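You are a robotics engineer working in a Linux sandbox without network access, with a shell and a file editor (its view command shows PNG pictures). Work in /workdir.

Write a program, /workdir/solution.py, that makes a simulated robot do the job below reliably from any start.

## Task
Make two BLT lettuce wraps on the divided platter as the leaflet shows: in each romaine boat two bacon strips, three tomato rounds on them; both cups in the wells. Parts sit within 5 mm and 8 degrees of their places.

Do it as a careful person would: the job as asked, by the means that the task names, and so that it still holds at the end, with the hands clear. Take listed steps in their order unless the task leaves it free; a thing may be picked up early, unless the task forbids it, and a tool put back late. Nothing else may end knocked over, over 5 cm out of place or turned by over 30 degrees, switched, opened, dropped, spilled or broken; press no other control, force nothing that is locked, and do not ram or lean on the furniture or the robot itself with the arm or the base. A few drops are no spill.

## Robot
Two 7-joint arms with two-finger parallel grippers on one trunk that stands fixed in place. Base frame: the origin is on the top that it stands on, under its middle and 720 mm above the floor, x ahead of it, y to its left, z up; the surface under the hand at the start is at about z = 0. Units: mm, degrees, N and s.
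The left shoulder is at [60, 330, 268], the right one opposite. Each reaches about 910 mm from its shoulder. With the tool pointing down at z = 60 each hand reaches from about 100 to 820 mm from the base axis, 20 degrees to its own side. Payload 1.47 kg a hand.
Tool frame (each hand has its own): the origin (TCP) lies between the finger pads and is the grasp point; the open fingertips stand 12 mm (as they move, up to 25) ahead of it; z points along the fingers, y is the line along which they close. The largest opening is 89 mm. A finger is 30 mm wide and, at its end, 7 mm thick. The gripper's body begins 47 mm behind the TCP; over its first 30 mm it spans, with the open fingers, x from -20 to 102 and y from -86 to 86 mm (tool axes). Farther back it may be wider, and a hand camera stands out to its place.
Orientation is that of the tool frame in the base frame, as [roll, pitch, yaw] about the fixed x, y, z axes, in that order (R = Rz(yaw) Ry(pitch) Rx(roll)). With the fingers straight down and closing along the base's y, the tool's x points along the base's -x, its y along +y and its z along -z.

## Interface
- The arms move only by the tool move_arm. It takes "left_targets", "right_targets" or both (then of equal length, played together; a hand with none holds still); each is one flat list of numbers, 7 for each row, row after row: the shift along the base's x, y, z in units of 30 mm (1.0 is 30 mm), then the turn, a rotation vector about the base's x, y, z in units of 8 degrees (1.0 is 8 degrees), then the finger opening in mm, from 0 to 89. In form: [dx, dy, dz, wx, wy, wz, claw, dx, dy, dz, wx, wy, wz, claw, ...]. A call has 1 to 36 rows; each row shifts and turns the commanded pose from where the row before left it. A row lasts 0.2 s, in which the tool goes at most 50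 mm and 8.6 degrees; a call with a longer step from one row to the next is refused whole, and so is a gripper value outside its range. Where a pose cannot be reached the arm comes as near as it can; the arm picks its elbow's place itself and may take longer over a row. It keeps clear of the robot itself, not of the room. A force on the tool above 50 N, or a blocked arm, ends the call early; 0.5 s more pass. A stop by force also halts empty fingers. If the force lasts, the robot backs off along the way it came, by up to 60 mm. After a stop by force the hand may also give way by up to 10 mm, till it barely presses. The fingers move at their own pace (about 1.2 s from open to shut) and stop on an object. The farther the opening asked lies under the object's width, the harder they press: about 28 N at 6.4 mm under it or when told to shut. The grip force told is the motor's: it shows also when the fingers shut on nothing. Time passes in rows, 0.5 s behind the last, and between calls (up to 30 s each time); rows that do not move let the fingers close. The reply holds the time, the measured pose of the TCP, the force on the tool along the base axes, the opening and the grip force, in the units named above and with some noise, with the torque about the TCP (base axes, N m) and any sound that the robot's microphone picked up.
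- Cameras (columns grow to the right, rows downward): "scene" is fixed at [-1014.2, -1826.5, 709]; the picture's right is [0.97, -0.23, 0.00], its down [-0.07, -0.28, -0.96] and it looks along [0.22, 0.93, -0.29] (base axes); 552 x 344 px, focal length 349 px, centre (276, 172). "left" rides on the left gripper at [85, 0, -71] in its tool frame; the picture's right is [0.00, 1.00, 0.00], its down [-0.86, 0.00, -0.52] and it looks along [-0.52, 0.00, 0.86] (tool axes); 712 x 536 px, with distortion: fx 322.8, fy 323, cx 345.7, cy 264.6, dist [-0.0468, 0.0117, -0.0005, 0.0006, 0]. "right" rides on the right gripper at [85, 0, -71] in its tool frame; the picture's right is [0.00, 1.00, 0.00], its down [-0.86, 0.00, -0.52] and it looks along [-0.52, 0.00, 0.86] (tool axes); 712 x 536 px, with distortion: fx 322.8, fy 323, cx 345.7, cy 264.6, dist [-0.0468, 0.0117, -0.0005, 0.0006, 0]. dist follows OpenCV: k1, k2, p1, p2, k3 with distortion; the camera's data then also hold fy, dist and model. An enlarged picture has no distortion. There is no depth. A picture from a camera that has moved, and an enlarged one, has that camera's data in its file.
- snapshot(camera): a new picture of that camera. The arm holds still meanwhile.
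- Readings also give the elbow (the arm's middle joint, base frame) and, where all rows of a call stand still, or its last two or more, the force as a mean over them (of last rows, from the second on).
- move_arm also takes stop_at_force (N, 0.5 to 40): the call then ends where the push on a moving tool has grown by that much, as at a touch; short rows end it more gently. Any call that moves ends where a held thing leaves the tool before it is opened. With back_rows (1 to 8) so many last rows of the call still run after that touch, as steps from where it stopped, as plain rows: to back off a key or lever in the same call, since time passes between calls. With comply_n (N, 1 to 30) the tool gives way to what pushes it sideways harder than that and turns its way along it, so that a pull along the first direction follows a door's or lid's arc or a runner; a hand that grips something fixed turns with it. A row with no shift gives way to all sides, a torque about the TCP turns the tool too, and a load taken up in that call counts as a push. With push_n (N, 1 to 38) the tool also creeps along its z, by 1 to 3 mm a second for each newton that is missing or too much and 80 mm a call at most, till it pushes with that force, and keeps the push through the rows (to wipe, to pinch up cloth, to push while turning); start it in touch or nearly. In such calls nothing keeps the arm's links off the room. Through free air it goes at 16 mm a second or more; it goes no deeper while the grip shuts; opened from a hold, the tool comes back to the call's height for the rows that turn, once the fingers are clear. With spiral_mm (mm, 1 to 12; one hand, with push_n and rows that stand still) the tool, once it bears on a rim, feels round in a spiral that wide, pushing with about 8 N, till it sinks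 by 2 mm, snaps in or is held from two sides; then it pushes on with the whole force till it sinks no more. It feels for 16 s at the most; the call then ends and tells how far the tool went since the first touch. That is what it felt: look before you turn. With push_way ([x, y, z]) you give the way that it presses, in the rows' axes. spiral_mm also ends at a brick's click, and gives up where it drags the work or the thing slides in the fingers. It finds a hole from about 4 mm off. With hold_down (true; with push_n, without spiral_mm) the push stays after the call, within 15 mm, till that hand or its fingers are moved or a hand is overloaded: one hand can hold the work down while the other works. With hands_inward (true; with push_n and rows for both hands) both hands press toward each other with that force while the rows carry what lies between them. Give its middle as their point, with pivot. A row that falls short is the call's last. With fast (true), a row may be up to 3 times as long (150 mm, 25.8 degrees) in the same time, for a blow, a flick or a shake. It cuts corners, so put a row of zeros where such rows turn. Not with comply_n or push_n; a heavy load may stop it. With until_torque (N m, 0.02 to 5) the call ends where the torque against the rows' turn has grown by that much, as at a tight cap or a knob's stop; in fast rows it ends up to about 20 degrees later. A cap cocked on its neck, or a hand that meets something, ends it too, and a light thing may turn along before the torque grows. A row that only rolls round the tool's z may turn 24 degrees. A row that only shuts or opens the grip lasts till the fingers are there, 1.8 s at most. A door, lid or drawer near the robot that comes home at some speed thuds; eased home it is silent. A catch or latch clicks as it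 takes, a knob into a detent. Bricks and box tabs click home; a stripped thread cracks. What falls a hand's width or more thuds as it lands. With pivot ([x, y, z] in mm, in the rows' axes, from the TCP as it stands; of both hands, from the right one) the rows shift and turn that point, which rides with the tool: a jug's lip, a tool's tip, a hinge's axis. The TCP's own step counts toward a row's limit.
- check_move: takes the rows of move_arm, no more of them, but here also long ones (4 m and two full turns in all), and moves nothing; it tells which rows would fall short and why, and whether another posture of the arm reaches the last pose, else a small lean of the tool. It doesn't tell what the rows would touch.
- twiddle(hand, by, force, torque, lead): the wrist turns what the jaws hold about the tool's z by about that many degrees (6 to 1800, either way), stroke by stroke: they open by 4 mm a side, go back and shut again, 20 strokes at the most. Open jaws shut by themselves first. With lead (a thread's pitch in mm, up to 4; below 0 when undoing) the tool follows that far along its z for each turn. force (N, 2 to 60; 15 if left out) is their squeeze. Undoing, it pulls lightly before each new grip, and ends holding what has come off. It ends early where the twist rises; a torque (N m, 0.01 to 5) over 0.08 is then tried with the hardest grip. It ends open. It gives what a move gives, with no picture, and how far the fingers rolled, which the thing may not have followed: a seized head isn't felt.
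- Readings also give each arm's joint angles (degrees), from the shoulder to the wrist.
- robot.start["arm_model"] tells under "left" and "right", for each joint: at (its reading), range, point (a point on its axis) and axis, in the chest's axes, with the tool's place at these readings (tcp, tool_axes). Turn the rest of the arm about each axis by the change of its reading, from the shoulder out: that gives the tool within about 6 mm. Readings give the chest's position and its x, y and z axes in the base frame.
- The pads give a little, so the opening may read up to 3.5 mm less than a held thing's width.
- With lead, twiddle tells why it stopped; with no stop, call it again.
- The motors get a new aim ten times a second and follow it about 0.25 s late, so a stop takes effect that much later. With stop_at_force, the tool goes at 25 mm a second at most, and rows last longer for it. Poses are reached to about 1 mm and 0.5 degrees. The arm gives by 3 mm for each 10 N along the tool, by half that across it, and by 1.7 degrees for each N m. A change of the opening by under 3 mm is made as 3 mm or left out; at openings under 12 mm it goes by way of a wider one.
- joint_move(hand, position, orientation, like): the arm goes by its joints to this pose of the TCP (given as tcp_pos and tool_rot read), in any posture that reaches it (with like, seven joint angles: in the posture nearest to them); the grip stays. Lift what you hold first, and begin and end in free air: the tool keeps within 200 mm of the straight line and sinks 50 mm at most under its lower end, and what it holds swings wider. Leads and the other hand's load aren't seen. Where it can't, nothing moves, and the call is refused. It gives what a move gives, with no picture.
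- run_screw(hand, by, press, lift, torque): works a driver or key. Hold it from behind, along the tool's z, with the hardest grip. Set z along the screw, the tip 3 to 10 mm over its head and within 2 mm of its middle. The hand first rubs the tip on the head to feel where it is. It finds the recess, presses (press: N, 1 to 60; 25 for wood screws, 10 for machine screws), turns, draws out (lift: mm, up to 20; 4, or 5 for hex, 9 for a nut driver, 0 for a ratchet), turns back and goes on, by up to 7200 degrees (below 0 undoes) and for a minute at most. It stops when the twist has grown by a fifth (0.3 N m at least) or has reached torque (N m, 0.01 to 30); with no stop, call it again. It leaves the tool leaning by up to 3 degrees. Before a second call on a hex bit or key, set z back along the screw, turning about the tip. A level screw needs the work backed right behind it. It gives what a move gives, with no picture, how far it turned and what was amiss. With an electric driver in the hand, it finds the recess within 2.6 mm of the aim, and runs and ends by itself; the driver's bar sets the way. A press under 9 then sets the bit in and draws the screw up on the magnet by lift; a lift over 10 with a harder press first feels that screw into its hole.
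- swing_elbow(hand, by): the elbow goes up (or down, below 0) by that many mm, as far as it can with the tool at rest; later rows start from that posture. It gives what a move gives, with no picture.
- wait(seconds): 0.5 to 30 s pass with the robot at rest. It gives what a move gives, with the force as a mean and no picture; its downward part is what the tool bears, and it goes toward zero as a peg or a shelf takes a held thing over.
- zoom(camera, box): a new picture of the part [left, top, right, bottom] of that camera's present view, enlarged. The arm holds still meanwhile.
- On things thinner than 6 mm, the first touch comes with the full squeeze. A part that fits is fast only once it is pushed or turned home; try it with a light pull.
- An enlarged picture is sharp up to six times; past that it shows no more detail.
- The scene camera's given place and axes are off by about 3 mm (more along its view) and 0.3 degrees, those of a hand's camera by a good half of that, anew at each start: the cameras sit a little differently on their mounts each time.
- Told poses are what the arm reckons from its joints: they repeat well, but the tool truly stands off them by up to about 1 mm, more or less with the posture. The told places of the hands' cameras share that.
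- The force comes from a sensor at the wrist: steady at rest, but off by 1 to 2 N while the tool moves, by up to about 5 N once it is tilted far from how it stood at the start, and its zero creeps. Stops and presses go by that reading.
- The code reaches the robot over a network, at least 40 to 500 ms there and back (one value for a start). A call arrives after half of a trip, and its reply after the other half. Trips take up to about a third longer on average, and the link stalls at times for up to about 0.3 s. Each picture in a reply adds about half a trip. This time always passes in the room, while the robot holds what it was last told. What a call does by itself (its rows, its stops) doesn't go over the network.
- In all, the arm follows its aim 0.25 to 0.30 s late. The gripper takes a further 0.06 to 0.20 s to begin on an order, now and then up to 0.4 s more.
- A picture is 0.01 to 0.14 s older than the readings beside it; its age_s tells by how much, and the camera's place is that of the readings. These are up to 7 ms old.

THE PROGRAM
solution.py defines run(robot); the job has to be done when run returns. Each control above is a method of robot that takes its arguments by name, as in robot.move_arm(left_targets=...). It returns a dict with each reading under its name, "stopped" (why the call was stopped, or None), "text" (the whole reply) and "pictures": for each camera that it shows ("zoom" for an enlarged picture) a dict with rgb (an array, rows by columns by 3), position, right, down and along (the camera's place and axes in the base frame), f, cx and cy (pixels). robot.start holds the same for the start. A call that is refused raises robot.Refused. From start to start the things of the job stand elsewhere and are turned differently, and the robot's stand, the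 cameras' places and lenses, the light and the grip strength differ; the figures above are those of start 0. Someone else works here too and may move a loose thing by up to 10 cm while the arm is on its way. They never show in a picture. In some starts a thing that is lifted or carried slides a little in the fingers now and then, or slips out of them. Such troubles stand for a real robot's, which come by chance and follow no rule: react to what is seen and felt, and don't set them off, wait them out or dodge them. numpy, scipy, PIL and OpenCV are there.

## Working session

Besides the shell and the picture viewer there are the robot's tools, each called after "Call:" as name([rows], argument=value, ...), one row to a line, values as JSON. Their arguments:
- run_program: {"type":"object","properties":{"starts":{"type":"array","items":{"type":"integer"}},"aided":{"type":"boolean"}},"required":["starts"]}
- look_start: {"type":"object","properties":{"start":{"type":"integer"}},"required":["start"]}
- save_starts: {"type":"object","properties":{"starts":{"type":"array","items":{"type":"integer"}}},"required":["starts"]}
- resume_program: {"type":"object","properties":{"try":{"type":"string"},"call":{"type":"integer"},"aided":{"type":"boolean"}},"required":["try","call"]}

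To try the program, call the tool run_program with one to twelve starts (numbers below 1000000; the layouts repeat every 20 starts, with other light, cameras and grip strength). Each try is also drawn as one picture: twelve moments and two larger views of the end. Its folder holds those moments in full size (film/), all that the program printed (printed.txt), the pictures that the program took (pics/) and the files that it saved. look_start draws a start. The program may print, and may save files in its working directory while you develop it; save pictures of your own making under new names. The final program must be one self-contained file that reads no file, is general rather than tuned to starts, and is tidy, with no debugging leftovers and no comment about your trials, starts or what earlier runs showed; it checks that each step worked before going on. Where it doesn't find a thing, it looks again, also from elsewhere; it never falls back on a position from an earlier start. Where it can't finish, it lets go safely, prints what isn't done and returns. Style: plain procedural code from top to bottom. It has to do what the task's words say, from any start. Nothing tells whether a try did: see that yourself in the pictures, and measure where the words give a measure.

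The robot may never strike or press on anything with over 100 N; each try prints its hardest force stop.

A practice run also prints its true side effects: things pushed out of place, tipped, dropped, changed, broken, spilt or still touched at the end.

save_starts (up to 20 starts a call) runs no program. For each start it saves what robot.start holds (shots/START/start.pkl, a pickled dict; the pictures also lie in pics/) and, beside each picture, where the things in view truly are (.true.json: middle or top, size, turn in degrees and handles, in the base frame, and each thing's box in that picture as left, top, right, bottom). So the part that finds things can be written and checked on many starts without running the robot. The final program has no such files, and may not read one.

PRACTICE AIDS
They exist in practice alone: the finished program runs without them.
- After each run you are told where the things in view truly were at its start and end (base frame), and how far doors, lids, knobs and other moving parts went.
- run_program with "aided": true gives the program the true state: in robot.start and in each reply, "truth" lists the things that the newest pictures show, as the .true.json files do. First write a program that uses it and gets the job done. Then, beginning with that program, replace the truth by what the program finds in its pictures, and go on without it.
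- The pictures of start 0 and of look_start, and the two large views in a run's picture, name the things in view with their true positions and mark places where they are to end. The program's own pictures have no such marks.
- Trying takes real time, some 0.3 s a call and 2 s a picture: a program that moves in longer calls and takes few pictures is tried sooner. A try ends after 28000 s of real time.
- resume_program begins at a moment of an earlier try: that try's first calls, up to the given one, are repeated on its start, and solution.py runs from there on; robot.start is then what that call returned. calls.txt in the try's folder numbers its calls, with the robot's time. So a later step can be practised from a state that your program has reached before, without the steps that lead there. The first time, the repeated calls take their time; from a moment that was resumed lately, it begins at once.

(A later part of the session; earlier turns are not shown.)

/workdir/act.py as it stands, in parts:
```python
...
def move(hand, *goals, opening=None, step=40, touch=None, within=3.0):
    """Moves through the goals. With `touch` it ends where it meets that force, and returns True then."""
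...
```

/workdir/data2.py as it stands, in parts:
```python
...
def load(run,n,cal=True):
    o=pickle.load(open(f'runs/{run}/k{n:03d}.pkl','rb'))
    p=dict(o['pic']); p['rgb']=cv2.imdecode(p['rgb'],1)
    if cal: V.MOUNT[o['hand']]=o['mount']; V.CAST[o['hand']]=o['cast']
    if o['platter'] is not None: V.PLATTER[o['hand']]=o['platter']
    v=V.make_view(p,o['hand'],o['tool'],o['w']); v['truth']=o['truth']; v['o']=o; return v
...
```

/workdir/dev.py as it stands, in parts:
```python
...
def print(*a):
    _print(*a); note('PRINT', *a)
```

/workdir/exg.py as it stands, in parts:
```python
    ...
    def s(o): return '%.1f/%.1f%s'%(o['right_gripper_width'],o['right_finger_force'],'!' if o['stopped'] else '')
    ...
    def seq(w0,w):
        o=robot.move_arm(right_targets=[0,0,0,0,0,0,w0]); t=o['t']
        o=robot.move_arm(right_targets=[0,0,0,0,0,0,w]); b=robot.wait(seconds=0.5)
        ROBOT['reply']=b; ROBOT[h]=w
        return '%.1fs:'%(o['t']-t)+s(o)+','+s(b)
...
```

View /workdir/v/m.png

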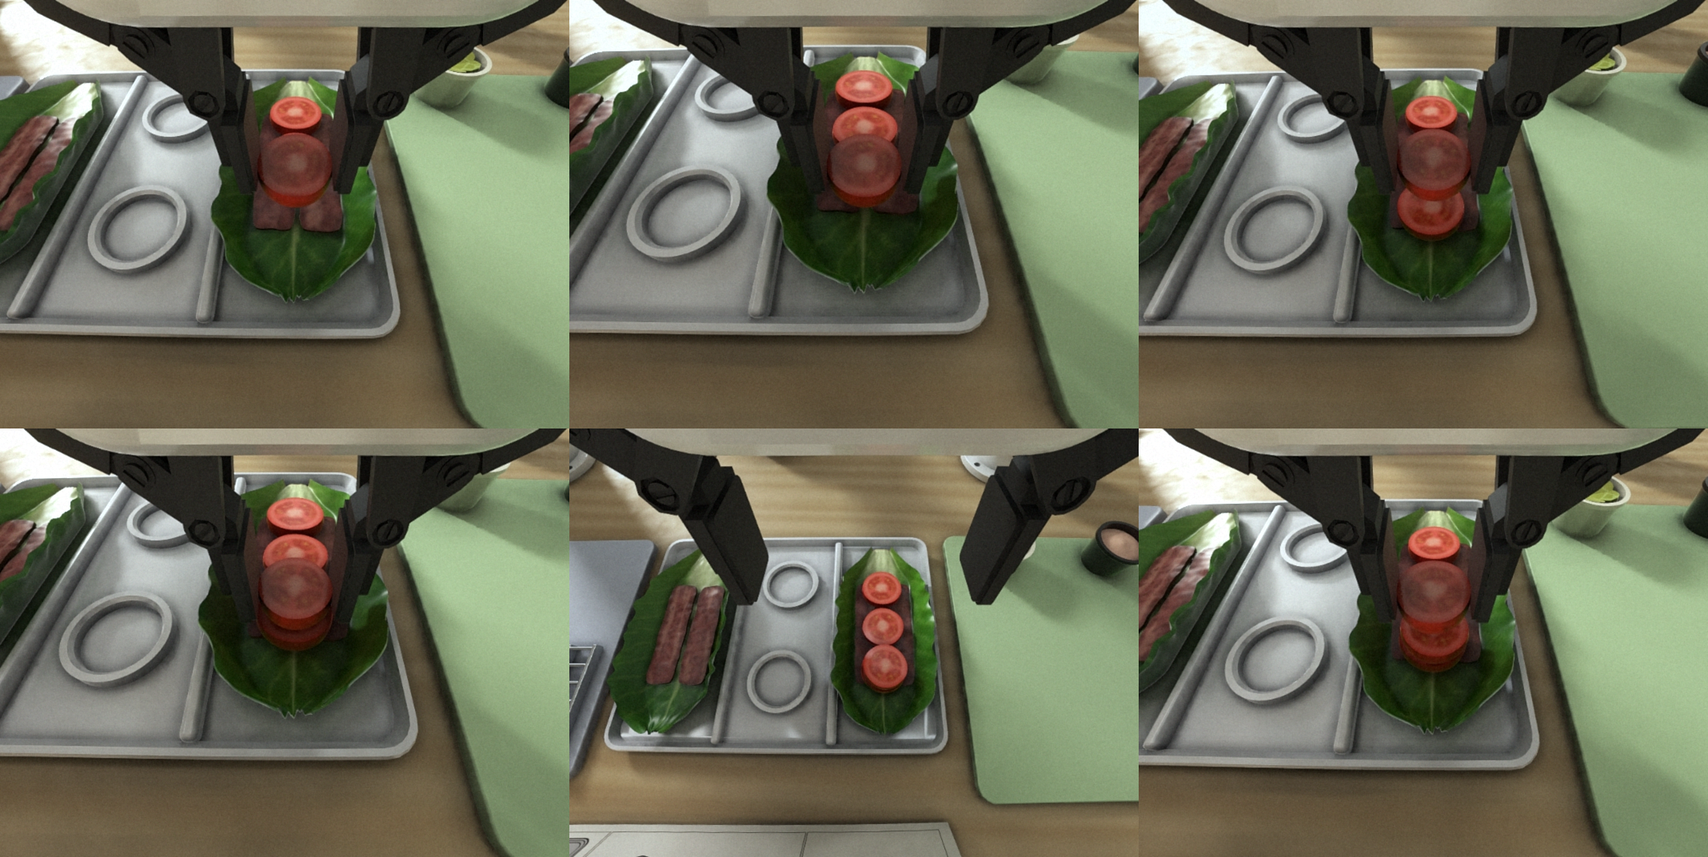

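```bash
cd /workdir; cat exg.py; head -30 runs/020_start26/log.txt | cut -c1-220; ls runs/020_start26 | head
```

```text
def run(robot):
    ROBOT.update(robot=robot, reply=robot.start, left=89, right=89)
    h='right'
    travel(h,(np.array([370.,-350,280]),pointing_down(180,15)))
    T=robot.snapshot(camera=h)['truth']
    def s(o): return '%.1f/%.1f%s'%(o['right_gripper_width'],o['right_finger_force'],'!' if o['stopped'] else '')
    def out(*a): open('log.txt','a').write(' '.join(map(str,a))+'\n')
    def seq(w0,w):
        o=robot.move_arm(right_targets=[0,0,0,0,0,0,w0]); t=o['t']
        o=robot.move_arm(right_targets=[0,0,0,0,0,0,w]); b=robot.wait(seconds=0.5)
        ROBOT['reply']=b; ROBOT[h]=w
        return '%.1fs:'%(o['t']-t)+s(o)+','+s(b)
    B=[t for t in T if t['name']=='crisp bacon strip']
    M=[t for t in T if t['name']=='roma tomato round' and t['tilt']<3 and radius(h,np.array(t['centre']))>205]
    jobs=[('bacon',t,c) for t,c in zip(B,[(36,25.5),(30,25.5),(31,25.0),(30,26.2)])]+[('tomato',t,c) for t,c in zip(M,[(41.5,38),(41.5,36.6),(41,37.6),(43,38),(42,38.5)])]
    for kind,t,(w0,w) in jobs:
      try:
        c=np.array(t['centre'],float)
        if kind=='bacon': yaw=min((t['yaw']+90,t['yaw']+270),key=lambda y:abs(twist(h,(c,pointing_down(y)))))
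        else:
            O=[np.array(o['centre'][:2]) for o in T if o is not t and o['name'] in('roma tomato round','crisp bacon strip')]
            yaw=max(range(120,241,10),key=lambda y:min(np.linalg.norm(o-c[:2]-sg*30*turn([0,0,y])[:2,1]) for o in O for sg in(1,-1)))
        g=(c,pointing_down(yaw)); z0=c[2]-HALF_HEIGHT[kind]
        travel(h,with_tips_at(g,OPEN[kind],90),opening=OPEN[kind])
        move(h,with_tips_at(g,OPEN[kind],z0+12),step=15)
        move(h,with_tips_at(g,OPEN[kind],z0-3),step=1,touch=2)
        move(h,raised(tool(h),1.4))
        out(kind,w0,w,*[seq(w0,w) for k in range(11)])
        robot.wait(seconds=2)
        p=tool(h)
        move(h,raised(p,10),step=5); move(h,raised(p,50),(p[0]+[40,60,50],p[1]),raised(p,50),step=30)
        ROBOT['reply']=robot.wait(seconds=8)
        u=min(robot.snapshot(camera=h)['truth'],key=lambda u:np.linalg.norm(c+[0,0,50]-u['centre'])+1000*(u['name']!=t['name']))
        out('   held',np.round(u['centre']-c-tool(h)[0]+p[0],1),u['tilt'],s(ROBOT['reply']))
        move(h,raised(p,10),raised(p,1),step=8); set_fingers(h,OPEN[kind]); move(h,raised(p,40))
      except Setback as e:
        out('   SETBACK',e); set_fingers(h,OPEN[kind]); rise(h,100)
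bacon 36 25.5 1.2s:26.4/4.0,26.4/3.4 1.2s:26.9/2.8,26.9/2.8 1.0s:26.9/3.2,26.9/2.8 1.2s:26.9/2.9,26.9/2.3 1.2s:26.9/2.9,26.9/3.0 1.2s:26.9/2.3,26.9/2.4 1.1s:26.9/2.9,26.9/2.8 1.0s:26.9/3.6,26.9/3.1 1.2s:26.9/2.7,26.9/2.8
   held [ 0.2  1.  -0.1] 0 26.9/3.0
bacon 30 25.5 1.0s:26.9/3.0,26.9/2.7 1.0s:26.9/3.0,26.9/2.8 1.1s:26.9/1.9,26.9/2.4 1.4s:26.9/2.1,26.9/2.7 1.4s:26.9/3.0,26.9/3.0 1.0s:26.9/2.3,26.9/2.9 1.3s:26.9/3.4,26.9/2.5 1.3s:26.9/2.3,26.9/3.0 1.0s:26.9/2.9,26.9/2.8
   held [-1.3  0.2  0.2] 0 26.9/2.4
bacon 31 25.0 1.0s:26.4/4.6,26.4/4.5 1.1s:26.4/10.5,25.9/4.3 1.2s:25.9/2.4,25.9/3.0 1.0s:25.9/3.1,25.9/2.3 1.0s:25.9/2.9,25.9/2.7 1.0s:25.9/2.5,25.9/2.3 1.0s:25.9/2.8,25.9/2.7 1.1s:25.9/3.2,25.9/2.5 1.2s:25.9/2.8,25.9/2.
   held [ 0.1  0.6 -0.1] 0 25.9/3.1
bacon 30 26.2 1.3s:26.9/2.2,26.9/1.7 1.3s:26.9/0.7,26.9/0.8 1.4s:26.9/2.3,26.9/2.0 1.4s:26.9/1.0,26.9/0.7 1.3s:26.9/2.3,26.9/2.2 1.3s:26.9/2.3,26.9/2.3 1.3s:26.9/1.0,26.9/0.8 1.4s:26.9/1.5,26.9/1.7 1.4s:26.9/1.0,26.9/0.8
   held [ 0.6  0.5 -0.2] 0 26.9/0.5
tomato 41.5 38 1.3s:38.4/0.4,38.4/1.0 2.1s:38.1/0.9!,38.1/1.2 1.3s:38.4/0.5,38.4/1.0 1.3s:40.3/0.0,38.1/1.3 1.4s:38.4/0.7,38.4/1.3 1.3s:40.3/0.1,38.4/0.9 1.3s:38.1/0.3,38.1/0.6 1.3s:41.3/0.0,38.7/0.7 0.8s:38.1/0.6,38.4/0
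   SETBACK stopped in row 1 (right hand): the held thing left the tool
tomato 41.5 36.6 1.6s:36.8/1.3,36.8/1.0 1.0s:37.1/1.2,37.1/0.9 1.2s:36.5/2.0,36.5/1.5 1.0s:37.1/1.4,36.8/0.9 1.0s:36.5/7.6,36.8/1.5 2.0s:37.1/1.7,37.1/1.4 1.1s:36.8/2.2,36.8/2.3 1.5s:37.1/3.4,37.1/1.3 1.6s:33.9/16.5,37.6
   held [-0.4  0.5 -0.1] 0 36.8/0.9
tomato 41 37.6 0.8s:36.5/9.4,37.6/1.5 1.4s:38.1/0.9,37.6/1.2 1.7s:41.3/0.4!,37.6/0.8 1.7s:38.1/0.3!,38.1/0.9 1.5s:32.8/0.1,38.4/0.8 0.8s:37.6/0.9,37.6/0.7 2.2s:38.1/0.8,38.1/1.1 1.4s:40.8/0.0,38.4/0.8 1.3s:37.6/0.6,37.6/
   SETBACK stopped in row 1 (right hand): the held thing left the tool
tomato 43 38 1.0s:38.1/1.1,38.1/0.6 1.0s:38.4/0.5,38.1/0.6 1.9s:38.4/1.0!,38.1/0.5 1.0s:36.8/7.4,38.4/0.4 1.7s:38.4/0.4!,38.4/0.9 1.1s:36.0/11.9,38.7/0.3 1.0s:38.1/0.8,38.1/1.0 1.1s:38.1/1.2,38.1/0.5 1.1s:38.4/0.7,38.4/0
   held [-0.3  0.2  0.2] 0 38.1/0.4
tomato 42 38.5 1.4s:39.2/0.7,39.2/0.7 1.3s:38.4/1.3,38.4/1.2 1.3s:38.7/0.5,38.7/1.3 1.3s:38.7/0.5,38.7/0.5 1.4s:39.2/0.7,39.2/0.1 1.3s:38.4/1.2,38.4/1.3 1.4s:38.7/0.7,38.7/1.0 1.5s:39.2/1.1,39.2/0.8 1.4s:38.4/0.7,38.4/1.
   held [-0.3  0.1 -0.2] 0 39.2/1.1
calls.txt
film
film.png
log.txt
pics
printed.txt
solution.py
```

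```bash
cd /workdir; for r in runs/013_start* runs/019_start*; do echo == $r; grep -B2 -E "PRINT" $r/log.txt | grep -v -E "seen|^--" | grep -A1 -E "held (boat|bacon|pickle|sauce|tomato)|follow" | grep -B1 PRINT | cut -c1-170; done
```

```text
== runs/013_start1
 165.9 #32 held bacon [0.1 0.0 23.6] [-0.1 1.0] 0.96 2.70 | err [-0.1 0.5 -0.2] t0
 170.2 #32 PRINT bacon: stopped in row 13 (right hand): the held thing left the tool; trying again
== runs/013_start12
  79.0 #18 held boat [-57.0 0.5 14.7] [1.0 0.9] 0.75 4.60 | err [-0.4 -1.9 1.2] t0
  84.0 #18 PRINT boat: stopped in row 17 (left hand): the held thing left the tool; trying again
--
 207.6 #44 follow 1.00 0.46 [0.1 0.3 0.0]
 209.1 #44 PRINT bacon: stopped in row 3 (right hand): the held thing left the tool; trying again
== runs/013_start7
== runs/019_start26
== runs/019_start27
 463.5 #84 held tomato [0.6 -0.1 21.8] [-1.1 0.3] 0.35 2.50 | err [-0.1 -0.3 -0.1] t0
 463.5 #84 PRINT tomato: the tomato isn't between the fingers; trying again
--
 661.8 #110 held tomato [0.3 0.2 20.6] [4.8 -0.8] 0.32 1.60 | err [1.1 -1.2 0.2] t0
 661.8 #110 PRINT tomato: the tomato isn't between the fingers; trying again
== runs/019_start32
== runs/019_start46
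 120.3 #26 held bacon [0.2 -0.5 23.4] [0.3 -0.7] 0.00 0.00 | err [-26.7 280.2 23.8] t12
 120.3 #26 PRINT bacon: the bacon isn't between the fingers; trying again
== runs/019_start52
```

```bash
cd /workdir; for r in runs/020_start*; do echo == $r; python3 - $r <<'E'
import sys,re
L=open(sys.argv[1]+'/log.txt').read().splitlines()
for i,l in enumerate(L):
    if l.startswith(('tomato','bacon')):
        p=l.split(); seq=p[3:]
        fin=[re.split('[,/]',s.replace('!',''))[-2:] for s in seq]
        print(p[:3],'first',seq[0],'wild',sum(('!' in s) or abs(float(s.split(':')[1].split('/')[0])-float(f[0]))>0.9 for s,f in zip(seq,fin)),'F',' '.join(f[1] for f in fin),'|',L[i+1][:60] if i+1<len(L) else '')
E
done
```

```text
== runs/020_start26
['bacon', '36', '25.5'] first 1.2s:26.4/4.0,26.4/3.4 wild 0 F 3.4 2.8 2.8 2.3 3.0 2.4 2.8 3.1 2.8 3.0 2.8 |    held [ 0.2  1.  -0.1] 0 26.9/3.0
['bacon', '30', '25.5'] first 1.0s:26.9/3.0,26.9/2.7 wild 0 F 2.7 2.8 2.4 2.7 3.0 2.9 2.5 3.0 2.8 2.9 2.8 |    held [-1.3  0.2  0.2] 0 26.9/2.4
['bacon', '31', '25.0'] first 1.0s:26.4/4.6,26.4/4.5 wild 0 F 4.5 4.3 3.0 2.3 2.7 2.3 2.7 2.5 2.7 2.3 3.5 |    held [ 0.1  0.6 -0.1] 0 25.9/3.1
['bacon', '30', '26.2'] first 1.3s:26.9/2.2,26.9/1.7 wild 0 F 1.7 0.8 2.0 0.7 2.2 2.3 0.8 1.7 0.8 1.8 0.9 |    held [ 0.6  0.5 -0.2] 0 26.9/0.5
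['tomato', '41.5', '38'] first 1.3s:38.4/0.4,38.4/1.0 wild 5 F 1.0 1.2 1.0 1.3 1.3 0.9 0.6 0.7 0.9 0.5 0.2 |    SETBACK stopped in row 1 (right hand): the held thing lef
['tomato', '41.5', '36.6'] first 1.6s:36.8/1.3,36.8/1.0 wild 1 F 1.0 0.9 1.5 0.9 1.5 1.4 2.3 1.3 2.3 1.3 1.7 |    held [-0.4  0.5 -0.1] 0 36.8/0.9
['tomato', '41', '37.6'] first 0.8s:36.5/9.4,37.6/1.5 wild 6 F 1.5 1.2 0.8 0.9 0.8 0.7 1.1 0.8 1.6 1.4 1.2 |    SETBACK stopped in row 1 (right hand): the held thing lef
['tomato', '43', '38'] first 1.0s:38.1/1.1,38.1/0.6 wild 5 F 0.6 0.6 0.5 0.4 0.9 0.3 1.0 0.5 0.5 0.0 1.0 |    held [-0.3  0.2  0.2] 0 38.1/0.4
['tomato', '42', '38.5'] first 1.4s:39.2/0.7,39.2/0.7 wild 0 F 0.7 1.2 1.3 0.5 0.1 1.3 1.0 0.8 1.2 1.0 0.8 |    held [-0.3  0.1 -0.2] 0 39.2/1.1
== runs/020_start27
['bacon', '36', '25.5'] first 2.2s:26.4/3.2,26.4/2.8 wild 0 F 2.8 3.0 2.6 2.0 2.3 2.4 2.7 2.8 2.1 2.4 2.3 |    held [0.8 0.3 0. ] 0 26.4/2.2
['bacon', '30', '25.5'] first 1.2s:26.9/2.9,26.9/2.7 wild 0 F 2.7 2.7 2.4 2.0 2.9 2.0 2.9 2.2 2.0 2.2 2.3 |    held [ 0.9  0.7 -0.1] 0 26.9/2.5
['bacon', '31', '25.0'] first 1.2s:26.4/4.4,26.4/4.3 wild 0 F 4.3 5.3 6.2 6.3 5.4 5.6 5.4 5.9 5.8 5.1 5.6 |    held [1.2 0.9 0.3] 0 26.4/5.8
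['bacon', '30', '26.2'] first 1.5s:26.9/1.1,26.9/1.8 wild 0 F 1.8 1.8 1.0 2.4 2.3 0.8 1.8 1.5 0.8 1.8 2.5 |    held [ 0.7 -0.2  0.2] 0 26.9/2.2
['tomato', '41.5', '38'] first 1.5s:37.6/0.1,37.6/0.1 wild 0 F 0.1 0.1 0.0 0.1 0.1 0.0 0.1 0.1 0.0 0.1 0.0 |    held [ -2.  -54.5 -49.8] 0 37.6/0.0
['tomato', '41.5', '36.6'] first 1.2s:37.1/1.9,37.1/0.7 wild 3 F 0.7 1.5 0.6 1.5 0.9 0.7 5.6 1.4 0.5 1.5 1.0 |    held [ 0.1  0.1 -0.4] 0 36.0/1.4
['tomato', '41', '37.6'] first 1.5s:37.6/1.7,37.6/0.5 wild 4 F 0.5 0.4 1.4 0.9 0.5 0.9 0.4 0.6 0.9 0.3 0.5 |    SETBACK stopped in row 1 (right hand): the held thing lef
['tomato', '43', '38'] first 1.1s:36.5/11.3,38.4/0.3 wild 5 F 0.3 1.2 1.1 0.9 1.1 0.8 2.9 0.3 0.2 0.4 1.0 |    held [-0.1  0.1  0. ] 0 38.1/0.1
== runs/020_start32
['bacon', '36', '25.5'] first 1.9s:26.5/3.5,26.5/3.7 wild 0 F 3.7 3.0 2.5 2.5 2.7 2.3 2.6 2.5 2.9 2.4 3.0 |    held [0.8 0.  0.5] 0 26.5/2.9
['bacon', '30', '25.5'] first 1.3s:26.8/2.8,26.8/3.2 wild 0 F 3.2 2.7 2.6 2.2 2.7 3.4 3.2 2.4 2.4 2.9 2.3 |    held [0.2 0.1 0.1] 0 26.8/2.4
['bacon', '31', '25.0'] first 1.3s:26.5/5.4,26.5/5.1 wild 0 F 5.1 5.4 3.1 2.8 2.6 2.7 3.1 2.3 2.9 2.7 2.6 |    held [-0.3 -0.6 -0.1] 0 26.5/3.3
['bacon', '30', '26.2'] first 1.8s:26.8/1.9,26.8/1.4 wild 0 F 1.4 2.1 0.6 2.0 2.8 0.9 2.8 0.5 2.2 1.0 2.0 |    held [ 0.2  0.2 -0.2] 0 26.8/2.2
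['tomato', '41.5', '38'] first 1.6s:38.0/1.4,38.0/1.3 wild 2 F 1.3 0.5 1.2 0.7 1.2 1.2 1.6 1.1 1.2 0.7 1.0 |    held [ 1.7 -1.   0. ] 0 38.0/0.4
['tomato', '41.5', '36.6'] first 1.3s:36.8/1.7,36.8/1.8 wild 3 F 1.8 1.0 0.6 0.7 1.0 1.6 0.6 0.5 0.8 1.0 1.0 |    held [-0.4 -1.3 -0.1] 0 36.8/0.8
['tomato', '41', '37.6'] first 1.1s:37.2/2.9,36.8/1.6 wild 3 F 1.6 1.3 0.5 1.1 1.2 0.4 0.9 0.8 0.8 0.7 1.2 |    held [0.4 0.  0.1] 0 36.5/1.2
== runs/020_start46
['bacon', '36', '25.5'] first 2.4s:26.4/0.8!,25.2/0.1 wild 1 F 0.1 0.1 0.0 0.1 0.1 0.1 0.0 0.0 0.1 0.1 0.1 |    held [  1.3   0.7 -50.3] 0 25.2/0.0
['bacon', '30', '25.5'] first 1.1s:26.4/3.7,26.4/3.9 wild 0 F 3.9 3.0 3.0 2.5 2.2 2.4 3.1 3.0 2.6 2.6 2.1 |    held [1.1 0.4 0.3] 0 26.8/3.2
['bacon', '31', '25.0'] first 1.1s:26.4/5.0,26.4/4.4 wild 0 F 4.4 3.2 3.3 3.0 2.7 2.6 2.4 2.8 2.6 2.4 2.5 |    held [ 1.4  0.8 -0.1] 0 26.0/2.5
['bacon', '30', '26.2'] first 1.4s:26.8/2.2,26.8/2.0 wild 0 F 2.0 0.8 1.5 2.5 1.1 1.6 0.5 1.5 0.6 1.8 3.1 |    held [0.  1.  0.3] 0 26.8/2.7
['tomato', '41.5', '38'] first 1.3s:38.0/0.6,38.0/0.9 wild 2 F 0.9 1.2 0.6 0.4 0.8 0.9 1.2 0.7 1.1 1.2 1.2 |    held [0.8 0.5 0. ] 0 38.4/1.2
['tomato', '41.5', '36.6'] first 1.0s:37.2/1.8,36.9/1.8 wild 4 F 1.8 14.1 1.2 0.8 1.0 0.3 0.8 1.8 0.1 1.1 1.1 |    held [ 0.  -0.6 -0.1] 0 36.9/1.0
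['tomato', '41', '37.6'] first 1.4s:38.0/1.3,38.0/0.9 wild 4 F 0.9 1.0 1.3 0.4 1.4 1.0 0.6 1.0 0.6 0.5 1.4 |    held [0.9 0.9 0. ] 0 38.0/0.5
['tomato', '43', '38'] first 1.2s:38.4/0.9,38.4/0.7 wild 3 F 0.7 0.5 0.9 0.9 0.9 0.2 1.2 1.1 0.7 0.8 0.7 |    held [-1.   0.  -0.3] 0 38.0/0.9
['tomato', '42', '38.5'] first 1.4s:38.4/0.3,38.4/1.3 wild 0 F 1.3 0.4 0.5 0.2 1.0 0.5 0.9 0.4 1.1 0.8 0.1 |    held [ 0.4 -0.4 -0.3] 0 38.4/0.5
== runs/020_start52
['bacon', '36', '25.5'] first 1.1s:26.9/2.2,26.9/2.3 wild 0 F 2.3 2.7 2.9 2.3 2.5 2.5 3.0 3.1 3.3 2.9 2.8 |    held [-0.4  0.6  0.1] 0 26.9/3.4
['bacon', '30', '25.5'] first 1.1s:26.9/3.2,26.9/2.6 wild 0 F 2.6 2.9 2.7 2.7 3.3 2.9 2.6 3.3 3.1 2.6 2.8 |    held [0.4 0.6 0.5] 0 26.9/2.7
['bacon', '31', '25.0'] first 1.1s:26.4/5.0,26.4/5.2 wild 0 F 5.2 3.6 2.8 5.0 3.5 2.6 5.1 3.2 2.8 4.6 3.4 |    held [-0.3  0.   0. ] 0 26.4/2.9
['bacon', '30', '26.2'] first 1.1s:26.9/0.6,26.9/0.9 wild 0 F 0.9 2.8 0.7 1.5 0.6 2.1 1.0 1.7 2.7 0.7 1.9 |    held [0.2 0.  0.1] 0 26.9/1.3
['tomato', '41.5', '38'] first 1.5s:38.1/0.9,38.1/0.9 wild 2 F 0.9 1.1 0.9 0.8 0.6 0.7 1.1 0.7 0.9 0.9 0.7 |    held [0.6 0.  0.1] 0 38.4/0.8
['tomato', '41.5', '36.6'] first 1.1s:36.7/1.5,36.7/0.6 wild 2 F 0.6 1.0 1.2 1.3 1.0 0.9 0.9 0.5 1.0 1.4 1.2 |    held [ 0.8 -0.2  0.4] 0 36.4/0.8
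['tomato', '41', '37.6'] first 1.5s:38.1/0.9,38.1/0.3 wild 5 F 0.3 1.4 1.2 0.9 0.4 0.1 0.3 0.3 0.9 0.8 1.1 |    held [ 0.1 -0.2 -0.4] 0 37.6/0.6
```

```bash
cd /workdir; cat allt.py | head -30; python3 - <<'E'
import pickle,glob,collections
for r in sorted(glob.glob('runs/010_start*')):
    S={}
    for f in glob.glob(r+'/ov*.pkl'):
        o=pickle.load(open(f,'rb'))
        for t in o['truth']: S[(t['name'],tuple(round(x/3) for x in t['centre'][:2]))]=t
    print(r,dict(collections.Counter(k[0] for k in S)))
print(t)
E
cat runs/019_start52/printed.txt | tail -20; tail -5 runs/019_start52/calls.txt
```

```text
import json,pickle,glob,numpy as np
def layout(i):
    T={}
    for c in ['scene','left','right']:
        for t in json.load(open(f'shots/{i}/pics/000_{c}.true.json'))['things']: T[(t['name'],tuple(t['centre']))]=t
    for f in glob.glob(f'runs/010_start{40+i}/*.pkl'):
        for t in pickle.load(open(f,'rb'))['truth']:
            if not any(k[0]==t['name'] and np.hypot(k[1][0]-t['centre'][0],k[1][1]-t['centre'][1])<5 for k in T): T[(t['name'],tuple(t['centre']))]=t
    return list(T.values())
if __name__=='__main__':
  for i in range(20):
    L=layout(i); s=''
    nt=sum('tomato' in t['name'] for t in L); nc=sum('cup' in t['name'] for t in L)
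    for t in L:
        if 'tomato' in t['name'] or 'cup' in t['name']:
            c=t['centre']; r=np.hypot(c[0]-60,abs(c[1])-330)
            if r<200 or t['tilt']: s+=f" {t['name'][:1]}({c[0]:.0f},{c[1]:.0f}) r{r:.0f}"+(f" t{t['tilt']}" if t['tilt'] else '')
    print(i,nt,nc,s)
runs/010_start40 {'romaine boat': 2, 'crisp bacon strip': 4, 'roma tomato round': 6, 'special sauce cup': 1, 'pickle cup': 1, 'green prep board': 1, 'bacon rack board': 1}
runs/010_start41 {'romaine boat': 2, 'crisp bacon strip': 4, 'roma tomato round': 6, 'special sauce cup': 1, 'pickle cup': 1, 'green prep board': 1, 'bacon rack board': 1}
runs/010_start42 {'romaine boat': 2, 'crisp bacon strip': 4, 'roma tomato round': 6, 'special sauce cup': 1, 'pickle cup': 1, 'green prep board': 1, 'bacon rack board': 1, 'divided platter': 1}
runs/010_start43 {'romaine boat': 2, 'crisp bacon strip': 4, 'roma tomato round': 6, 'special sauce cup': 1, 'pickle cup': 1, 'green prep board': 1, 'bacon rack board': 1}
runs/010_start44 {'romaine boat': 2, 'crisp bacon strip': 4, 'roma tomato round': 6, 'special sauce cup': 1, 'pickle cup': 1, 'green prep board': 1, 'bacon rack board': 1, 'divided platter': 1}
runs/010_start45 {'romaine boat': 2, 'crisp bacon strip': 4, 'roma tomato round': 6, 'special sauce cup': 1, 'pickle cup': 1, 'green prep board': 1, 'bacon rack board': 1}
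runs/010_start46 {'romaine boat': 2, 'crisp bacon strip': 4, 'roma tomato round': 6, 'special sauce cup': 1, 'pickle cup': 1, 'bacon rack board': 1, 'green prep board': 1}
runs/010_start48 {'romaine boat': 2, 'crisp bacon strip': 4, 'roma tomato round': 6, 'special sauce cup': 1, 'pickle cup': 1, 'green prep board': 1, 'bacon rack board': 1, 'lettuce wrap leaflet': 1, 'divided platter': 1}
runs/010_start50 {'romaine boat': 2, 'crisp bacon strip': 4, 'roma tomato round': 6, 'special sauce cup': 1, 'pickle cup': 1, 'green prep board': 1, 'bacon rack board': 1, 'divided platter': 1, 'lettuce wrap leaflet': 1}
runs/010_start51 {'romaine boat': 2, 'crisp bacon strip': 4, 'roma tomato round': 6, 'special sauce cup': 1, 'pickle cup': 1, 'bacon rack board': 1, 'green prep board': 1}
runs/010_start57 {'romaine boat': 2, 'crisp bacon strip': 4, 'roma tomato round': 6, 'special sauce cup': 1, 'pickle cup': 1, 'green prep board': 1, 'bacon rack board': 1, 'lettuce wrap leaflet': 1, 'divided platter': 1}
runs/010_start58 {'romaine boat': 2, 'crisp bacon strip': 4, 'roma tomato round': 6, 'special sauce cup': 1, 'pickle cup': 1, 'bacon rack board': 1, 'green prep board': 1, 'lettuce wrap leaflet': 1, 'divided platter': 1}
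{'name': 'divided platter', 'centre': [285.0, -50.0, 7.0], 'size': [294.0, 226.0, 14.0], 'yaw': -90.0, 'tilt': 0, 'foot_top_z': [0.0, 14.0]}
boat: the boat isn't where it was seen; trying again
tomato: stopped in row 4 (right hand): the held thing left the tool; trying again
tomato: the fingers have no proper hold on the tomato; trying again
428 676.5 s move_arm
429 677.6 s move_arm
430 677.8 s snapshot
431 679.7 s move_arm
432 679.9 s snapshot
```

```bash
cd /workdir; grep -A14 "209.1 #44 PRINT" runs/013_start12/log.txt | cut -c1-170; echo; grep -A9 "170.2 #32 PRINT" runs/013_start1/log.txt | cut -c1-170; echo; grep -B6 -A8 "120.3 #26 PRINT" runs/019_start46/log.txt | cut -c1-170; echo;  grep -A6 "84.0 #18 PRINT" runs/013_start12/log.txt | cut -c1-170; cat runs/013_start12/log.txt | grep -E "placed|PICK" | cut -c1-150
```

```text
 209.1 #44 PRINT bacon: stopped in row 3 (right hand): the held thing left the tool; trying again
 213.4 #45   seen bacon [423.6 -483.4 15.2] h81 t3 1.00 False
 213.4 #45   seen bacon [341.4 -135.0 14.6] h-0 t4 1.00 False
 213.4 #45 PICK bacon [341.4 -135.0 14.6] h-0 t4 179.77
 216.0 #46 measured bacon [341.2 -134.8 13.9] h-0 t3 1.00 | err [1.2 0.2 2.9] t0
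 218.8 #47 measured bacon [340.9 -134.9 12.4] h-0 t2 1.00 | err [0.9 0.1 1.4] t0
 221.8 #47 ground 17.0 True
 221.8 #47 PRINT bacon: a finger met the bacon or its neighbour; trying again
 225.0 #48   seen bacon [423.5 -483.5 15.2] h81 t2 1.00 False
 225.0 #48   seen bacon [341.1 -133.5 14.7] h-0 t3 1.00 False
 225.0 #48 PICK bacon [341.1 -133.5 14.7] h-0 t3 179.95
 227.6 #49 measured bacon [340.6 -133.3 12.8] h0 t2 1.00 | err [1.6 -0.3 1.8] t0
 230.4 #50 measured bacon [340.6 -133.2 12.4] h0 t3 1.00 | err [1.6 -0.2 1.4] t0
 233.1 #50 ground 16.0 True
 233.1 #50 PRINT bacon: a finger met the bacon or its neighbour; trying again

 170.2 #32 PRINT bacon: stopped in row 13 (right hand): the held thing left the tool; trying again
 175.4 #33   seen bacon [388.0 -437.3 15.1] h90 t1 0.99 False
 175.4 #33   seen bacon [388.4 -295.6 14.9] h90 t1 1.00 False
 175.4 #33   seen bacon [305.9 -141.8 14.8] h164 t5 1.00 False
 175.4 #33 PICK bacon [305.9 -141.8 14.8] h164 t5 164.19
 178.1 #34 measured bacon [305.6 -142.2 13.2] h164 t4 1.00 | err [-0.4 0.8 1.2] t2
 180.8 #35 measured bacon [305.4 -142.3 12.4] h164 t3 1.00 | err [-0.6 0.7 0.4] t2
 185.5 #35 ground 9.3 True
 188.2 #35 grip bacon 25.50 26.50 3.20
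 188.2 #36 held bacon [-0.9 -0.2 23.4] [0.2 2.1] 1.00 3.20 | err [-0.4 -0.2 -1.0] t1

 107.0 #23 measured bacon [369.2 -395.0 16.2] h89 t2 0.99 | err [0.2 1.0 -1.8] t0
 109.7 #24 measured bacon [369.3 -395.0 16.8] h89 t1 0.97 | err [0.3 1.0 -1.2] t0
 113.2 #24 ground 16.1 True
 115.7 #24 grip bacon 25.50 26.80 2.00
 115.7 #25 held bacon [0.2 -0.5 23.4] [0.3 -0.7] 1.00 2.00 | err [-0.9 1.8 -0.1] t0
 120.3 #26 held bacon [0.2 -0.5 23.4] [0.3 -0.7] 0.00 0.00 | err [-26.7 280.2 23.8] t12
 120.3 #26 PRINT bacon: the bacon isn't between the fingers; trying again
 124.5 #27   seen bacon [431.9 -398.7 15.1] h89 t3 0.99 False
 124.5 #27   seen bacon [362.5 -330.2 14.8] h71 t11 0.92 False
 124.5 #27 PICK bacon [362.5 -330.2 14.8] h71 t11 251.48
 128.2 #28 measured bacon [365.6 -319.0 28.1] h72 t12 0.97 | err [0.6 1.0 0.1] t12
 130.4 #29 measured bacon [365.4 -319.0 28.1] h72 t13 0.98 | err [0.4 1.0 0.1] t12
 135.1 #29 ground 23.3 False
 136.7 #29 grip bacon 25.50 26.80 2.30
 136.7 #30 held bacon [-4.6 -0.1 22.9] [0.2 -0.1] 0.99 2.30 | err [0.6 0.6 0.2] t12

  84.0 #18 PRINT boat: stopped in row 17 (left hand): the held thing left the tool; trying again
  90.0 #19   seen boat [361.0 266.3 21.1] h92 t2 0.85 False
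  90.0 #19 PICK boat [361.0 266.3 21.1] h92 t2 92.39
  94.1 #20 measured boat [360.9 265.5 20.8] h91 t1 0.88 | err [-0.1 -1.5 -0.2] t0
  96.3 #21 measured boat [360.8 265.5 21.2] h91 t1 0.87 | err [-0.2 -1.5 0.2] t0
 102.1 #21 grip boat 76.50 79.20 4.40
 102.1 #22 held boat [-56.2 0.7 14.2] [0.2 0.3] 0.81 4.40 | err [-0.7 -0.5 0.1] t0
  38.8 #8 PICK boat [440.7 263.2 20.9] h1 t3 180.88
  65.5 #14 placed boat [-0.2 -1.4 0.0] 0.34 1.21 0.85 | err [-1.4 -2.0 0.0] t0 TRUE [0.0 -1.0 0.0] y-90
  68.5 #15 PICK boat [397.3 372.7 21.1] h-178 t3 -178.45
  90.0 #19 PICK boat [361.0 266.3 21.1] h92 t2 92.39
 121.4 #25 placed boat [-2.1 -0.9 -0.0] -1.54 1.55 0.87 | err [-1.8 -1.5 -0.0] t0 TRUE [-1.0 -1.0 0.0] y-91
 126.1 #26 PICK bacon [384.4 -331.5 15.6] h80 t4 260.19
 154.5 #32 placed bacon [-0.3 0.9 0.0] -0.96 0.17 1.00 | err [0.4 -0.3 0.0] t0 TRUE [0.0 1.0 0.0] y-91
 157.7 #33 PICK bacon [446.7 -341.2 15.0] h81 t2 80.88
 185.7 #39 placed bacon [-1.4 -1.5 -0.0] -0.18 2.19 1.00 | err [0.3 -0.7 -0.1] t0 TRUE [-1.0 -1.0 0.0] y90
 189.2 #40 PICK bacon [362.1 -470.8 15.2] h81 t2 261.08
 213.4 #45 PICK bacon [341.4 -135.0 14.6] h-0 t4 179.77
 225.0 #48 PICK bacon [341.1 -133.5 14.7] h-0 t3 179.95
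 237.2 #51 PICK bacon [341.3 -129.0 14.7] h0 t4 180.40
 248.3 #54 PICK bacon [341.2 -126.5 14.7] h1 t3 181.17
 259.7 #57 PICK bacon [340.7 -124.8 14.7] h-0 t3 179.97
 271.1 #60 PICK bacon [340.1 -124.5 14.6] h-0 t3 179.91
 282.8 #63 PICK bacon [339.6 -124.0 14.7] h-0 t3 179.79
```

```bash
cd /workdir; python3 allt.py; python3 - <<'E'
import pickle,numpy as np
s=pickle.load(open('shots/0/start.pkl','rb'))
for k,v in s['arm_model']['right'].items(): print(k,np.round(np.array(v,float),1).tolist())
E
```

```text
0 6 2  r(196,-389) r148 r(177,-463) r177 r(192,-301) r135 s(192,252) r153
1 6 2  r(234,-235) r198 r(194,-477) r199 r(199,-293) r144 r(163,-365) r109 t21 p(158,203) r160 t23 s(198,298) r142
2 6 2  r(223,-269) r174 t21 r(215,-332) r155 t15 s(235,274) r184
3 6 2  s(251,297) r194 r(248,-317) r188 r(219,-239) r183
4 6 2  r(212,-424) r179 t19 r(210,-265) r163 t19 r(203,-353) r145 t14 s(225,309) r166
5 6 2  r(227,-238) r191 r(256,-305) r198 s(248,298) r191 p(208,178) r212 t23
6 6 2  r(241,-392) r191
7 6 1  r(237,-372) r182 r(248,-307) r189 p(248,273) r196
8 6 2  r(206,-459) r195 r(229,-273) r178 s(248,298) r191
9 6 2  r(220,-277) r169 r(224,-361) r167 r(228,-436) r199 s(226,262) r179
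10 6 2  r(244,-406) r199 s(245,289) r189 p(202,168) r215 t17 r(244,-298) r187
11 6 2  r(214,-299) r157 t23 r(206,-411) r167 t16 s(216,291) r161
12 5 2  r(247,-379) r193 s(248,298) r191
13 6 2  r(207,-315) r148 s(253,302) r195
14 6 0  r(237,-295) r180 r(215,-414) r176 t19 r(209,-219) r186 t17
15 6 2  r(238,-361) r181 r(203,-281) r151 t18 s(248,398) r200 p(221,263) r174
16 6 2  r(221,-298) r164 r(251,-387) r199 s(248,298) r191
17 6 2  r(258,-341) r198 r(203,-286) r150 r(193,-361) r137 s(179,192) r182
18 6 2  r(163,-377) r113 t17 r(253,-351) r194 r(201,-299) r144 r(176,-452) r168 s(168,304) r111 p(179,185) r188
19 5 2  r(213,-455) r198
at [60.2, -34.4, -23.6, 125.6, -13.2, 86.6, -138.9]
range [[-175.0, 175.0], [-116.0, 118.0], [-175.0, 175.0], [-3.0, 181.0], [-175.0, 175.0], [-95.0, 178.0], [-175.0, 175.0]]
point [[60.0, -330.0, 0.0], [60.0, -330.0, 0.0], [-22.3, -473.6, 241.8], [15.7, -449.6, 269.0], [288.0, -234.7, 324.1], [288.0, -234.7, 324.1], [345.2, -184.8, 227.1]]
axis [[0.0, 0.0, 1.0], [-0.9, 0.5, 0.0], [-0.3, -0.5, 0.8], [-0.6, 0.7, 0.2], [0.8, 0.7, -0.1], [-0.7, 0.8, -0.0], [0.0, -0.0, -1.0]]
slides [0.0, 0.0, 0.0, 0.0, 0.0, 0.0, 0.0]
tcp [345.4, -185.0, 77.3]
tool_axes [[-1.0, -0.0, -0.0], [-0.0, 1.0, -0.0], [0.0, -0.0, -1.0]]
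```

```bash
cd /workdir; grep -n -B3 -A22 "lean" runs/013_start1/log.txt | grep -v seen | cut -c1-190 | head -70; cat ik.py | head -50
```

```text
170- 363.8 #71 PICK tomato [199.2 -292.0 12.1] h0 t3 180
171- 365.4 #71 posture right True [29 -44 -28 146 -20 76 14]
172- 370.1 #71    -> [33 -8 -35 121 174 -66 -158]
173: 370.1 #71 lean 0
174- 372.2 #72 measured tomato [199.8 -292.3 13.3] h-3 t3 1.00 | err [0.8 0.7 1.3] t0
175- 374.9 #73 measured tomato [199.4 -292.3 12.3] h-6 t1 1.00 | err [0.4 0.7 0.3] t0
176- 380.2 #73 ground 8.1 True
177- 382.8 #73 grip tomato 34.50 34.80 2.90
178- 382.8 #74 held tomato [0.6 -0.5 21.6] [-0.1 -0.6] 0.90 2.90 | err [0.4 -0.1 -0.2] t0
179- 382.8 #74 spot [270.0 -281.9] 76.14
180- 397.1 #74 posture right False [92 -27 -59 126 156 -71 -133]
181- 401.4 #74    -> [20 -42 -5 149 -4 73 4]
189- 403.1 #75 PICK tomato [234.0 -234.0 12.1] h-0 t4 250
190- 404.8 #75 posture right True [10 -39 -13 146 -9 73 2]
191- 408.9 #75    -> [-41 -8 32 121 -175 -66 133]
192: 408.9 #75 lean 0
193- 411.0 #76 measured tomato [234.4 -234.3 12.7] h-0 t3 1.00 | err [0.4 0.7 0.7] t0
194- 413.7 #77 measured tomato [234.3 -234.3 12.4] h1 t2 0.97 | err [0.3 0.7 0.4] t0
195- 418.9 #77 ground 8.2 True
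196- 421.6 #77 grip tomato 34.50 34.80 3.30
197- 421.6 #78 held tomato [0.7 -0.3 21.3] [0.0 -0.1] 0.85 3.30 | err [-0.4 1.3 -0.1] t0
198- 421.6 #78 spot [268.0 -385.1] 155.08
199- 436.4 #78 posture right False [-96 -29 59 126 -154 -72 105]
200- 440.4 #78    -> [-21 -42 5 149 4 73 -4]
208- 441.6 #79 PICK tomato [266.8 -385.5 12.0] h0 t1 200
209- 444.1 #80 measured tomato [266.8 -385.6 12.3] h-3 t1 1.00 | err [-0.2 1.4 0.3] t0
210- 446.7 #81 measured tomato [266.1 -385.9 10.5] h-3 t1 1.00 | err [-0.9 1.1 -1.5] t0
211- 451.6 #81 ground 8.2 True
212- 454.4 #81 PRINT tomato: stopped in row 4 (right hand): the held thing left the tool; trying again
--
239- 492.1 #89 PICK tomato [164.3 -363.9 12.1] h-0 t19 180
240- 493.5 #89 posture right True [-2 -38 -3 146 -2 72 -4]
241- 498.3 #89    -> [-42 -8 32 121 -175 -66 156]
242: 498.3 #89 lean 20
243- 501.2 #90 measured tomato [161.7 -364.2 8.4] h-1 t19 1.00 | err [-1.3 0.8 -2.6] t21
244- 503.8 #91 measured tomato [162.7 -364.3 9.6] h-1 t19 1.00 | err [-0.3 0.7 -1.4] t21
245- 509.1 #91 ground 8.0 True
246- 511.9 #91 PRINT tomato: stopped in row 4 (right hand): the held thing left the tool; trying again
247- 519.6 #91 posture right False [-76 -16 47 124 -167 -67 145]
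248- 523.8 #91    -> [-26 -42 6 148 4 74 -4]
256- 525.6 #92 PICK tomato [163.6 -362.5 12.1] h1 t18 180
257- 527.1 #92 posture right True [-18 -42 7 149 5 73 -14]
258- 531.6 #92    -> [-36 -11 24 124 -175 -66 156]
259: 531.6 #92 lean 20
260- 534.3 #93 measured tomato [161.8 -362.6 9.2] h1 t18 0.99 | err [-0.2 0.4 -1.8] t20
261- 536.9 #94 measured tomato [161.8 -362.7 9.1] h1 t19 1.00 | err [-0.2 0.3 -1.9] t20
262- 542.2 #94 ground 7.8 True
263- 545.0 #94 PRINT tomato: stopped in row 4 (right hand): the held thing left the tool; trying again
264- 551.1 #94 posture right False [-75 -15 47 124 -168 -67 146]
265- 555.9 #94    -> [-26 -42 6 149 4 73 -4]
273- 557.1 #95 PICK tomato [163.0 -361.1 12.1] h1 t17 140
274- 558.6 #95 posture right True [-17 -42 7 148 5 73 -13]
275- 563.0 #95    -> [21 -11 -25 124 175 -66 -150]
276: 563.0 #95 lean 12
277- 565.4 #96 measured tomato [161.3 -361.1 9.0] h1 t18 1.00 | err [-0.7 0.9 -1.0] t20
278- 567.5 #96 short right [167.5 -362.7 70.0] [166.1 -362.6 53.9] [17 -9 -31 161 174 -39 -147]
279- 567.5 #96 PRINT tomato: the arm fell short; trying again
280- 571.1 #96 posture right False [19 -11 -31 124 174 -66 -149]
281- 575.9 #96    -> [-25 -42 6 149 4 73 -4]
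289- 577.1 #97 PICK tomato [163.1 -361.1 12.1] h1 t18 180
290- 578.7 #97 posture right True [-16 -42 7 148 5 74 -13]
291- 583.4 #97    -> [-37 -12 25 124 -175 -66 156]
292: 583.4 #97 lean 20
293- 586.0 #98 measured tomato [160.5 -361.4 7.9] h-0 t18 1.00 | err [-1.5 0.6 -2.1] t20
294- 588.6 #99 measured tomato [161.6 -361.5 9.4] h-1 t18 1.00 | err [-0.4 0.5 -0.6] t20
295- 593.9 #99 ground 8.1 True
296- 596.6 #99 PRINT tomato: stopped in row 4 (right hand): the held thing left the tool; trying again
297- 601.6 #99 short right [169.2 -364.0 88.9] [169.3 -364.0 150.0] [-93 -9 72 155 -172 -48 150]
298- 601.6 #99 PRINT tomato: the arm fell short; trying again
299- 606.8 #99 posture right False [-65 -14 40 124 -171 -67 150]
import pickle,numpy as np
from scipy.spatial.transform import Rotation as Rot
from scipy.optimize import least_squares
from base import down
s=pickle.load(open('shots/0/start.pkl','rb'))
def fk(h,q):
    m=s['arm_model'][h]; R=np.eye(3); t=np.zeros(3); pts=[]
    for a,q0,p,ax in zip(q,m['at'],m['point'],m['axis']):
        p=np.array(p); pts.append(R@p+t+[0,0,268]); r=Rot.from_rotvec(np.array(ax)/np.linalg.norm(ax)*(a-q0),degrees=True).as_matrix()
        t=t+R@(p-r@p); R=R@r
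    return R@np.array(m['tcp'])+t+[0,0,268], R@np.array(m['tool_axes']).T, np.array(pts)
def ik(h,p,R,q0,w=0.01):
    lo,hi=np.array(s['arm_model'][h]['range']).T
    def f(q):
        a,b,_=fk(h,q); return np.r_[a-p,5*Rot.from_matrix(b@R.T).as_rotvec(degrees=True),w*(q-q0)]
    r=least_squares(f,np.clip(q0,lo+3,hi-3),bounds=(lo+2,hi-2)); return r.x,np.linalg.norm(r.fun[:6])
if __name__=='__main__':
    np.set_printoptions(precision=0,suppress=True,linewidth=150)
    for r in (300,200,160,130,105):
      for lean in (0,20):
        for q0 in ([0,-35,0,140,0,70,0],[0,0,0,150,160,-40,160]):
            q,e=ik('right',np.array([60+r,-330,33]),down(180,lean),np.array(q0,float)); print(r,lean,q,round(e,1),fk('right',q)[2][[3,4,6]].ravel())
```

```bash
cd /workdir
grep -E "placed|PICK" runs/019_start52/log.txt | cut -c1-140; awk '$2>355 && $2<400' runs/019_start52/calls.txt | tr '\n' ';'
```

```text
  42.5 #8 PICK boat [440.4 263.9 20.9] h1 t3 180.87
  72.1 #14 placed boat [0.8 -0.4 0.0] -0.50 1.05 0.86 | err [-0.2 -0.3 0.0] t0 TRUE [1.0 -1.0 0.0] y-91
  75.7 #15 PICK boat [396.6 373.3 21.2] h-178 t3 -178.18
  82.1 #17 PICK boat [387.9 282.7 21.2] h-177 t1 -176.92
 116.6 #23 placed boat [-1.3 -0.8 -0.0] -1.36 1.77 0.85 | err [-0.7 -0.7 -0.0] t0 TRUE [-1.0 -1.0 0.0] y-91
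 121.6 #24 PICK bacon [384.2 -330.5 15.6] h80 t4 260.47
 152.4 #30 placed bacon [-0.2 1.6 0.0] -0.66 0.56 0.97 | err [-0.7 -0.2 0.0] t0 TRUE [0.0 2.0 0.0] y-91
 155.8 #31 PICK bacon [446.4 -340.1 15.1] h81 t2 81.25
 186.1 #37 placed bacon [-0.8 -1.6 -0.0] -0.29 2.64 1.00 | err [-0.1 -0.4 -0.0] t0 TRUE [-1.0 -1.0 0.0] y90
 190.0 #38 PICK bacon [362.1 -469.8 15.1] h81 t2 261.13
 220.3 #44 placed bacon [1.3 1.2 -0.1] 0.53 1.94 1.00 | err [-0.3 0.4 -0.1] t0 TRUE [2.0 1.0 0.0] y-90
 222.9 #45 PICK bacon [424.2 -479.8 15.3] h81 t5 260.99
 253.5 #51 placed bacon [0.6 -0.9 -0.0] 0.15 3.48 1.00 | err [0.1 0.3 -0.0] t0 TRUE [1.0 -1.0 0.0] y-90
 256.8 #52 PICK tomato [320.3 -354.8 12.0] h0 t4 190
 287.5 #58 placed tomato [-1.2 -0.8 0.0] 0.09 1.86 0.94 | err [-0.6 -0.6 0.0] t0 TRUE [-1.0 0.0 0.0] y-108
 296.1 #59 PICK tomato [328.4 -265.2 12.1] h-0 t7 170
 317.6 #62 PICK tomato [328.7 -264.1 12.1] h0 t10 170
 347.2 #68 placed tomato [-2.3 -1.0 0.0] 0.06 1.07 0.93 | err [0.3 -0.0 0.0] t0 TRUE [-3.0 -1.0 0.0] y12
 350.4 #69 PICK tomato [259.0 -308.8 12.1] h1 t5 180
 382.5 #75 placed tomato [-0.9 -1.9 0.0] 0.02 1.17 0.76 | err [-1.3 0.5 0.1] t0 TRUE [0.0 -2.0 0.0] y-101
 392.3 #76 PICK tomato [304.6 -477.9 12.0] h0 t4 210
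 422.0 #79 PICK tomato [304.0 -477.0 12.0] h1 t4 160
 452.5 #85 placed tomato [0.3 -0.4 0.0] 0.00 0.10 0.88 | err [-0.3 -0.2 0.0] t0 TRUE [1.0 0.0 0.0] y168
 455.1 #86 PICK tomato [227.2 -443.3 12.1] h-0 t2 170
 487.1 #92 placed tomato [0.3 0.2 0.0] -0.13 1.77 0.97 | err [0.8 0.2 -0.0] t0 TRUE [0.0 0.0 0.0] y-132
 489.6 #93 PICK tomato [247.0 -379.4 12.1] h-0 t2 180
 537.1 #97 PICK tomato [247.7 -436.5 12.1] h-0 t3 200
 567.8 #103 placed tomato [0.8 -1.1 0.0] 0.04 1.62 0.86 | err [-0.7 0.3 0.0] t0 TRUE [2.0 -1.0 0.0] y-134
 573.3 #104 PICK pickle [246.3 171.5 22.2] h0 t0 230
 603.2 #110 placed pickle [0.0 -0.1 0.0] -0.01 0.85 0.99 | err [0.8 -0.9 -0.4] t0 TRUE [-1.0 0.0 0.5] y-140
 606.1 #111 PICK sauce [246.6 297.2 23.2] h-0 t1 190
 650.0 #115 PICK sauce [257.6 227.9 23.2] h-0 t0 190
 677.6 #121 placed sauce [-0.4 -1.0 0.0] -0.01 1.04 0.90 | err [-0.7 -1.0 -0.5] t0 TRUE [0.0 -1.0 0.5] y-118
225 357.8 s move_arm;226 358.0 s snapshot;227 359.1 s move_arm;228 362.7 s move_arm;229 363.6 s move_arm;230 366.1 s move_arm;231 366.3 s snapshot;232 367.5 s move_arm;233 371.4 s move_arm;234 371.6 s snapshot;235 373.1 s move_arm;236 373.2 s snapshot;237 374.6 s move_arm;238 376.5 s move_arm;239 378.2 s move_arm;240 379.7 s move_arm;241 380.8 s move_arm;242 382.5 s move_arm;243 382.7 s snapshot;244 386.5 s move_arm;245 387.7 s move_arm;246 391.2 s joint_move;247 392.3 s move_arm;248 392.5 s snapshot;249 395.1 s move_arm;250 395.3 s snapshot;251 398.2 s move_arm;252 398.4 s snapshot;253 399.6 s move_arm;
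```

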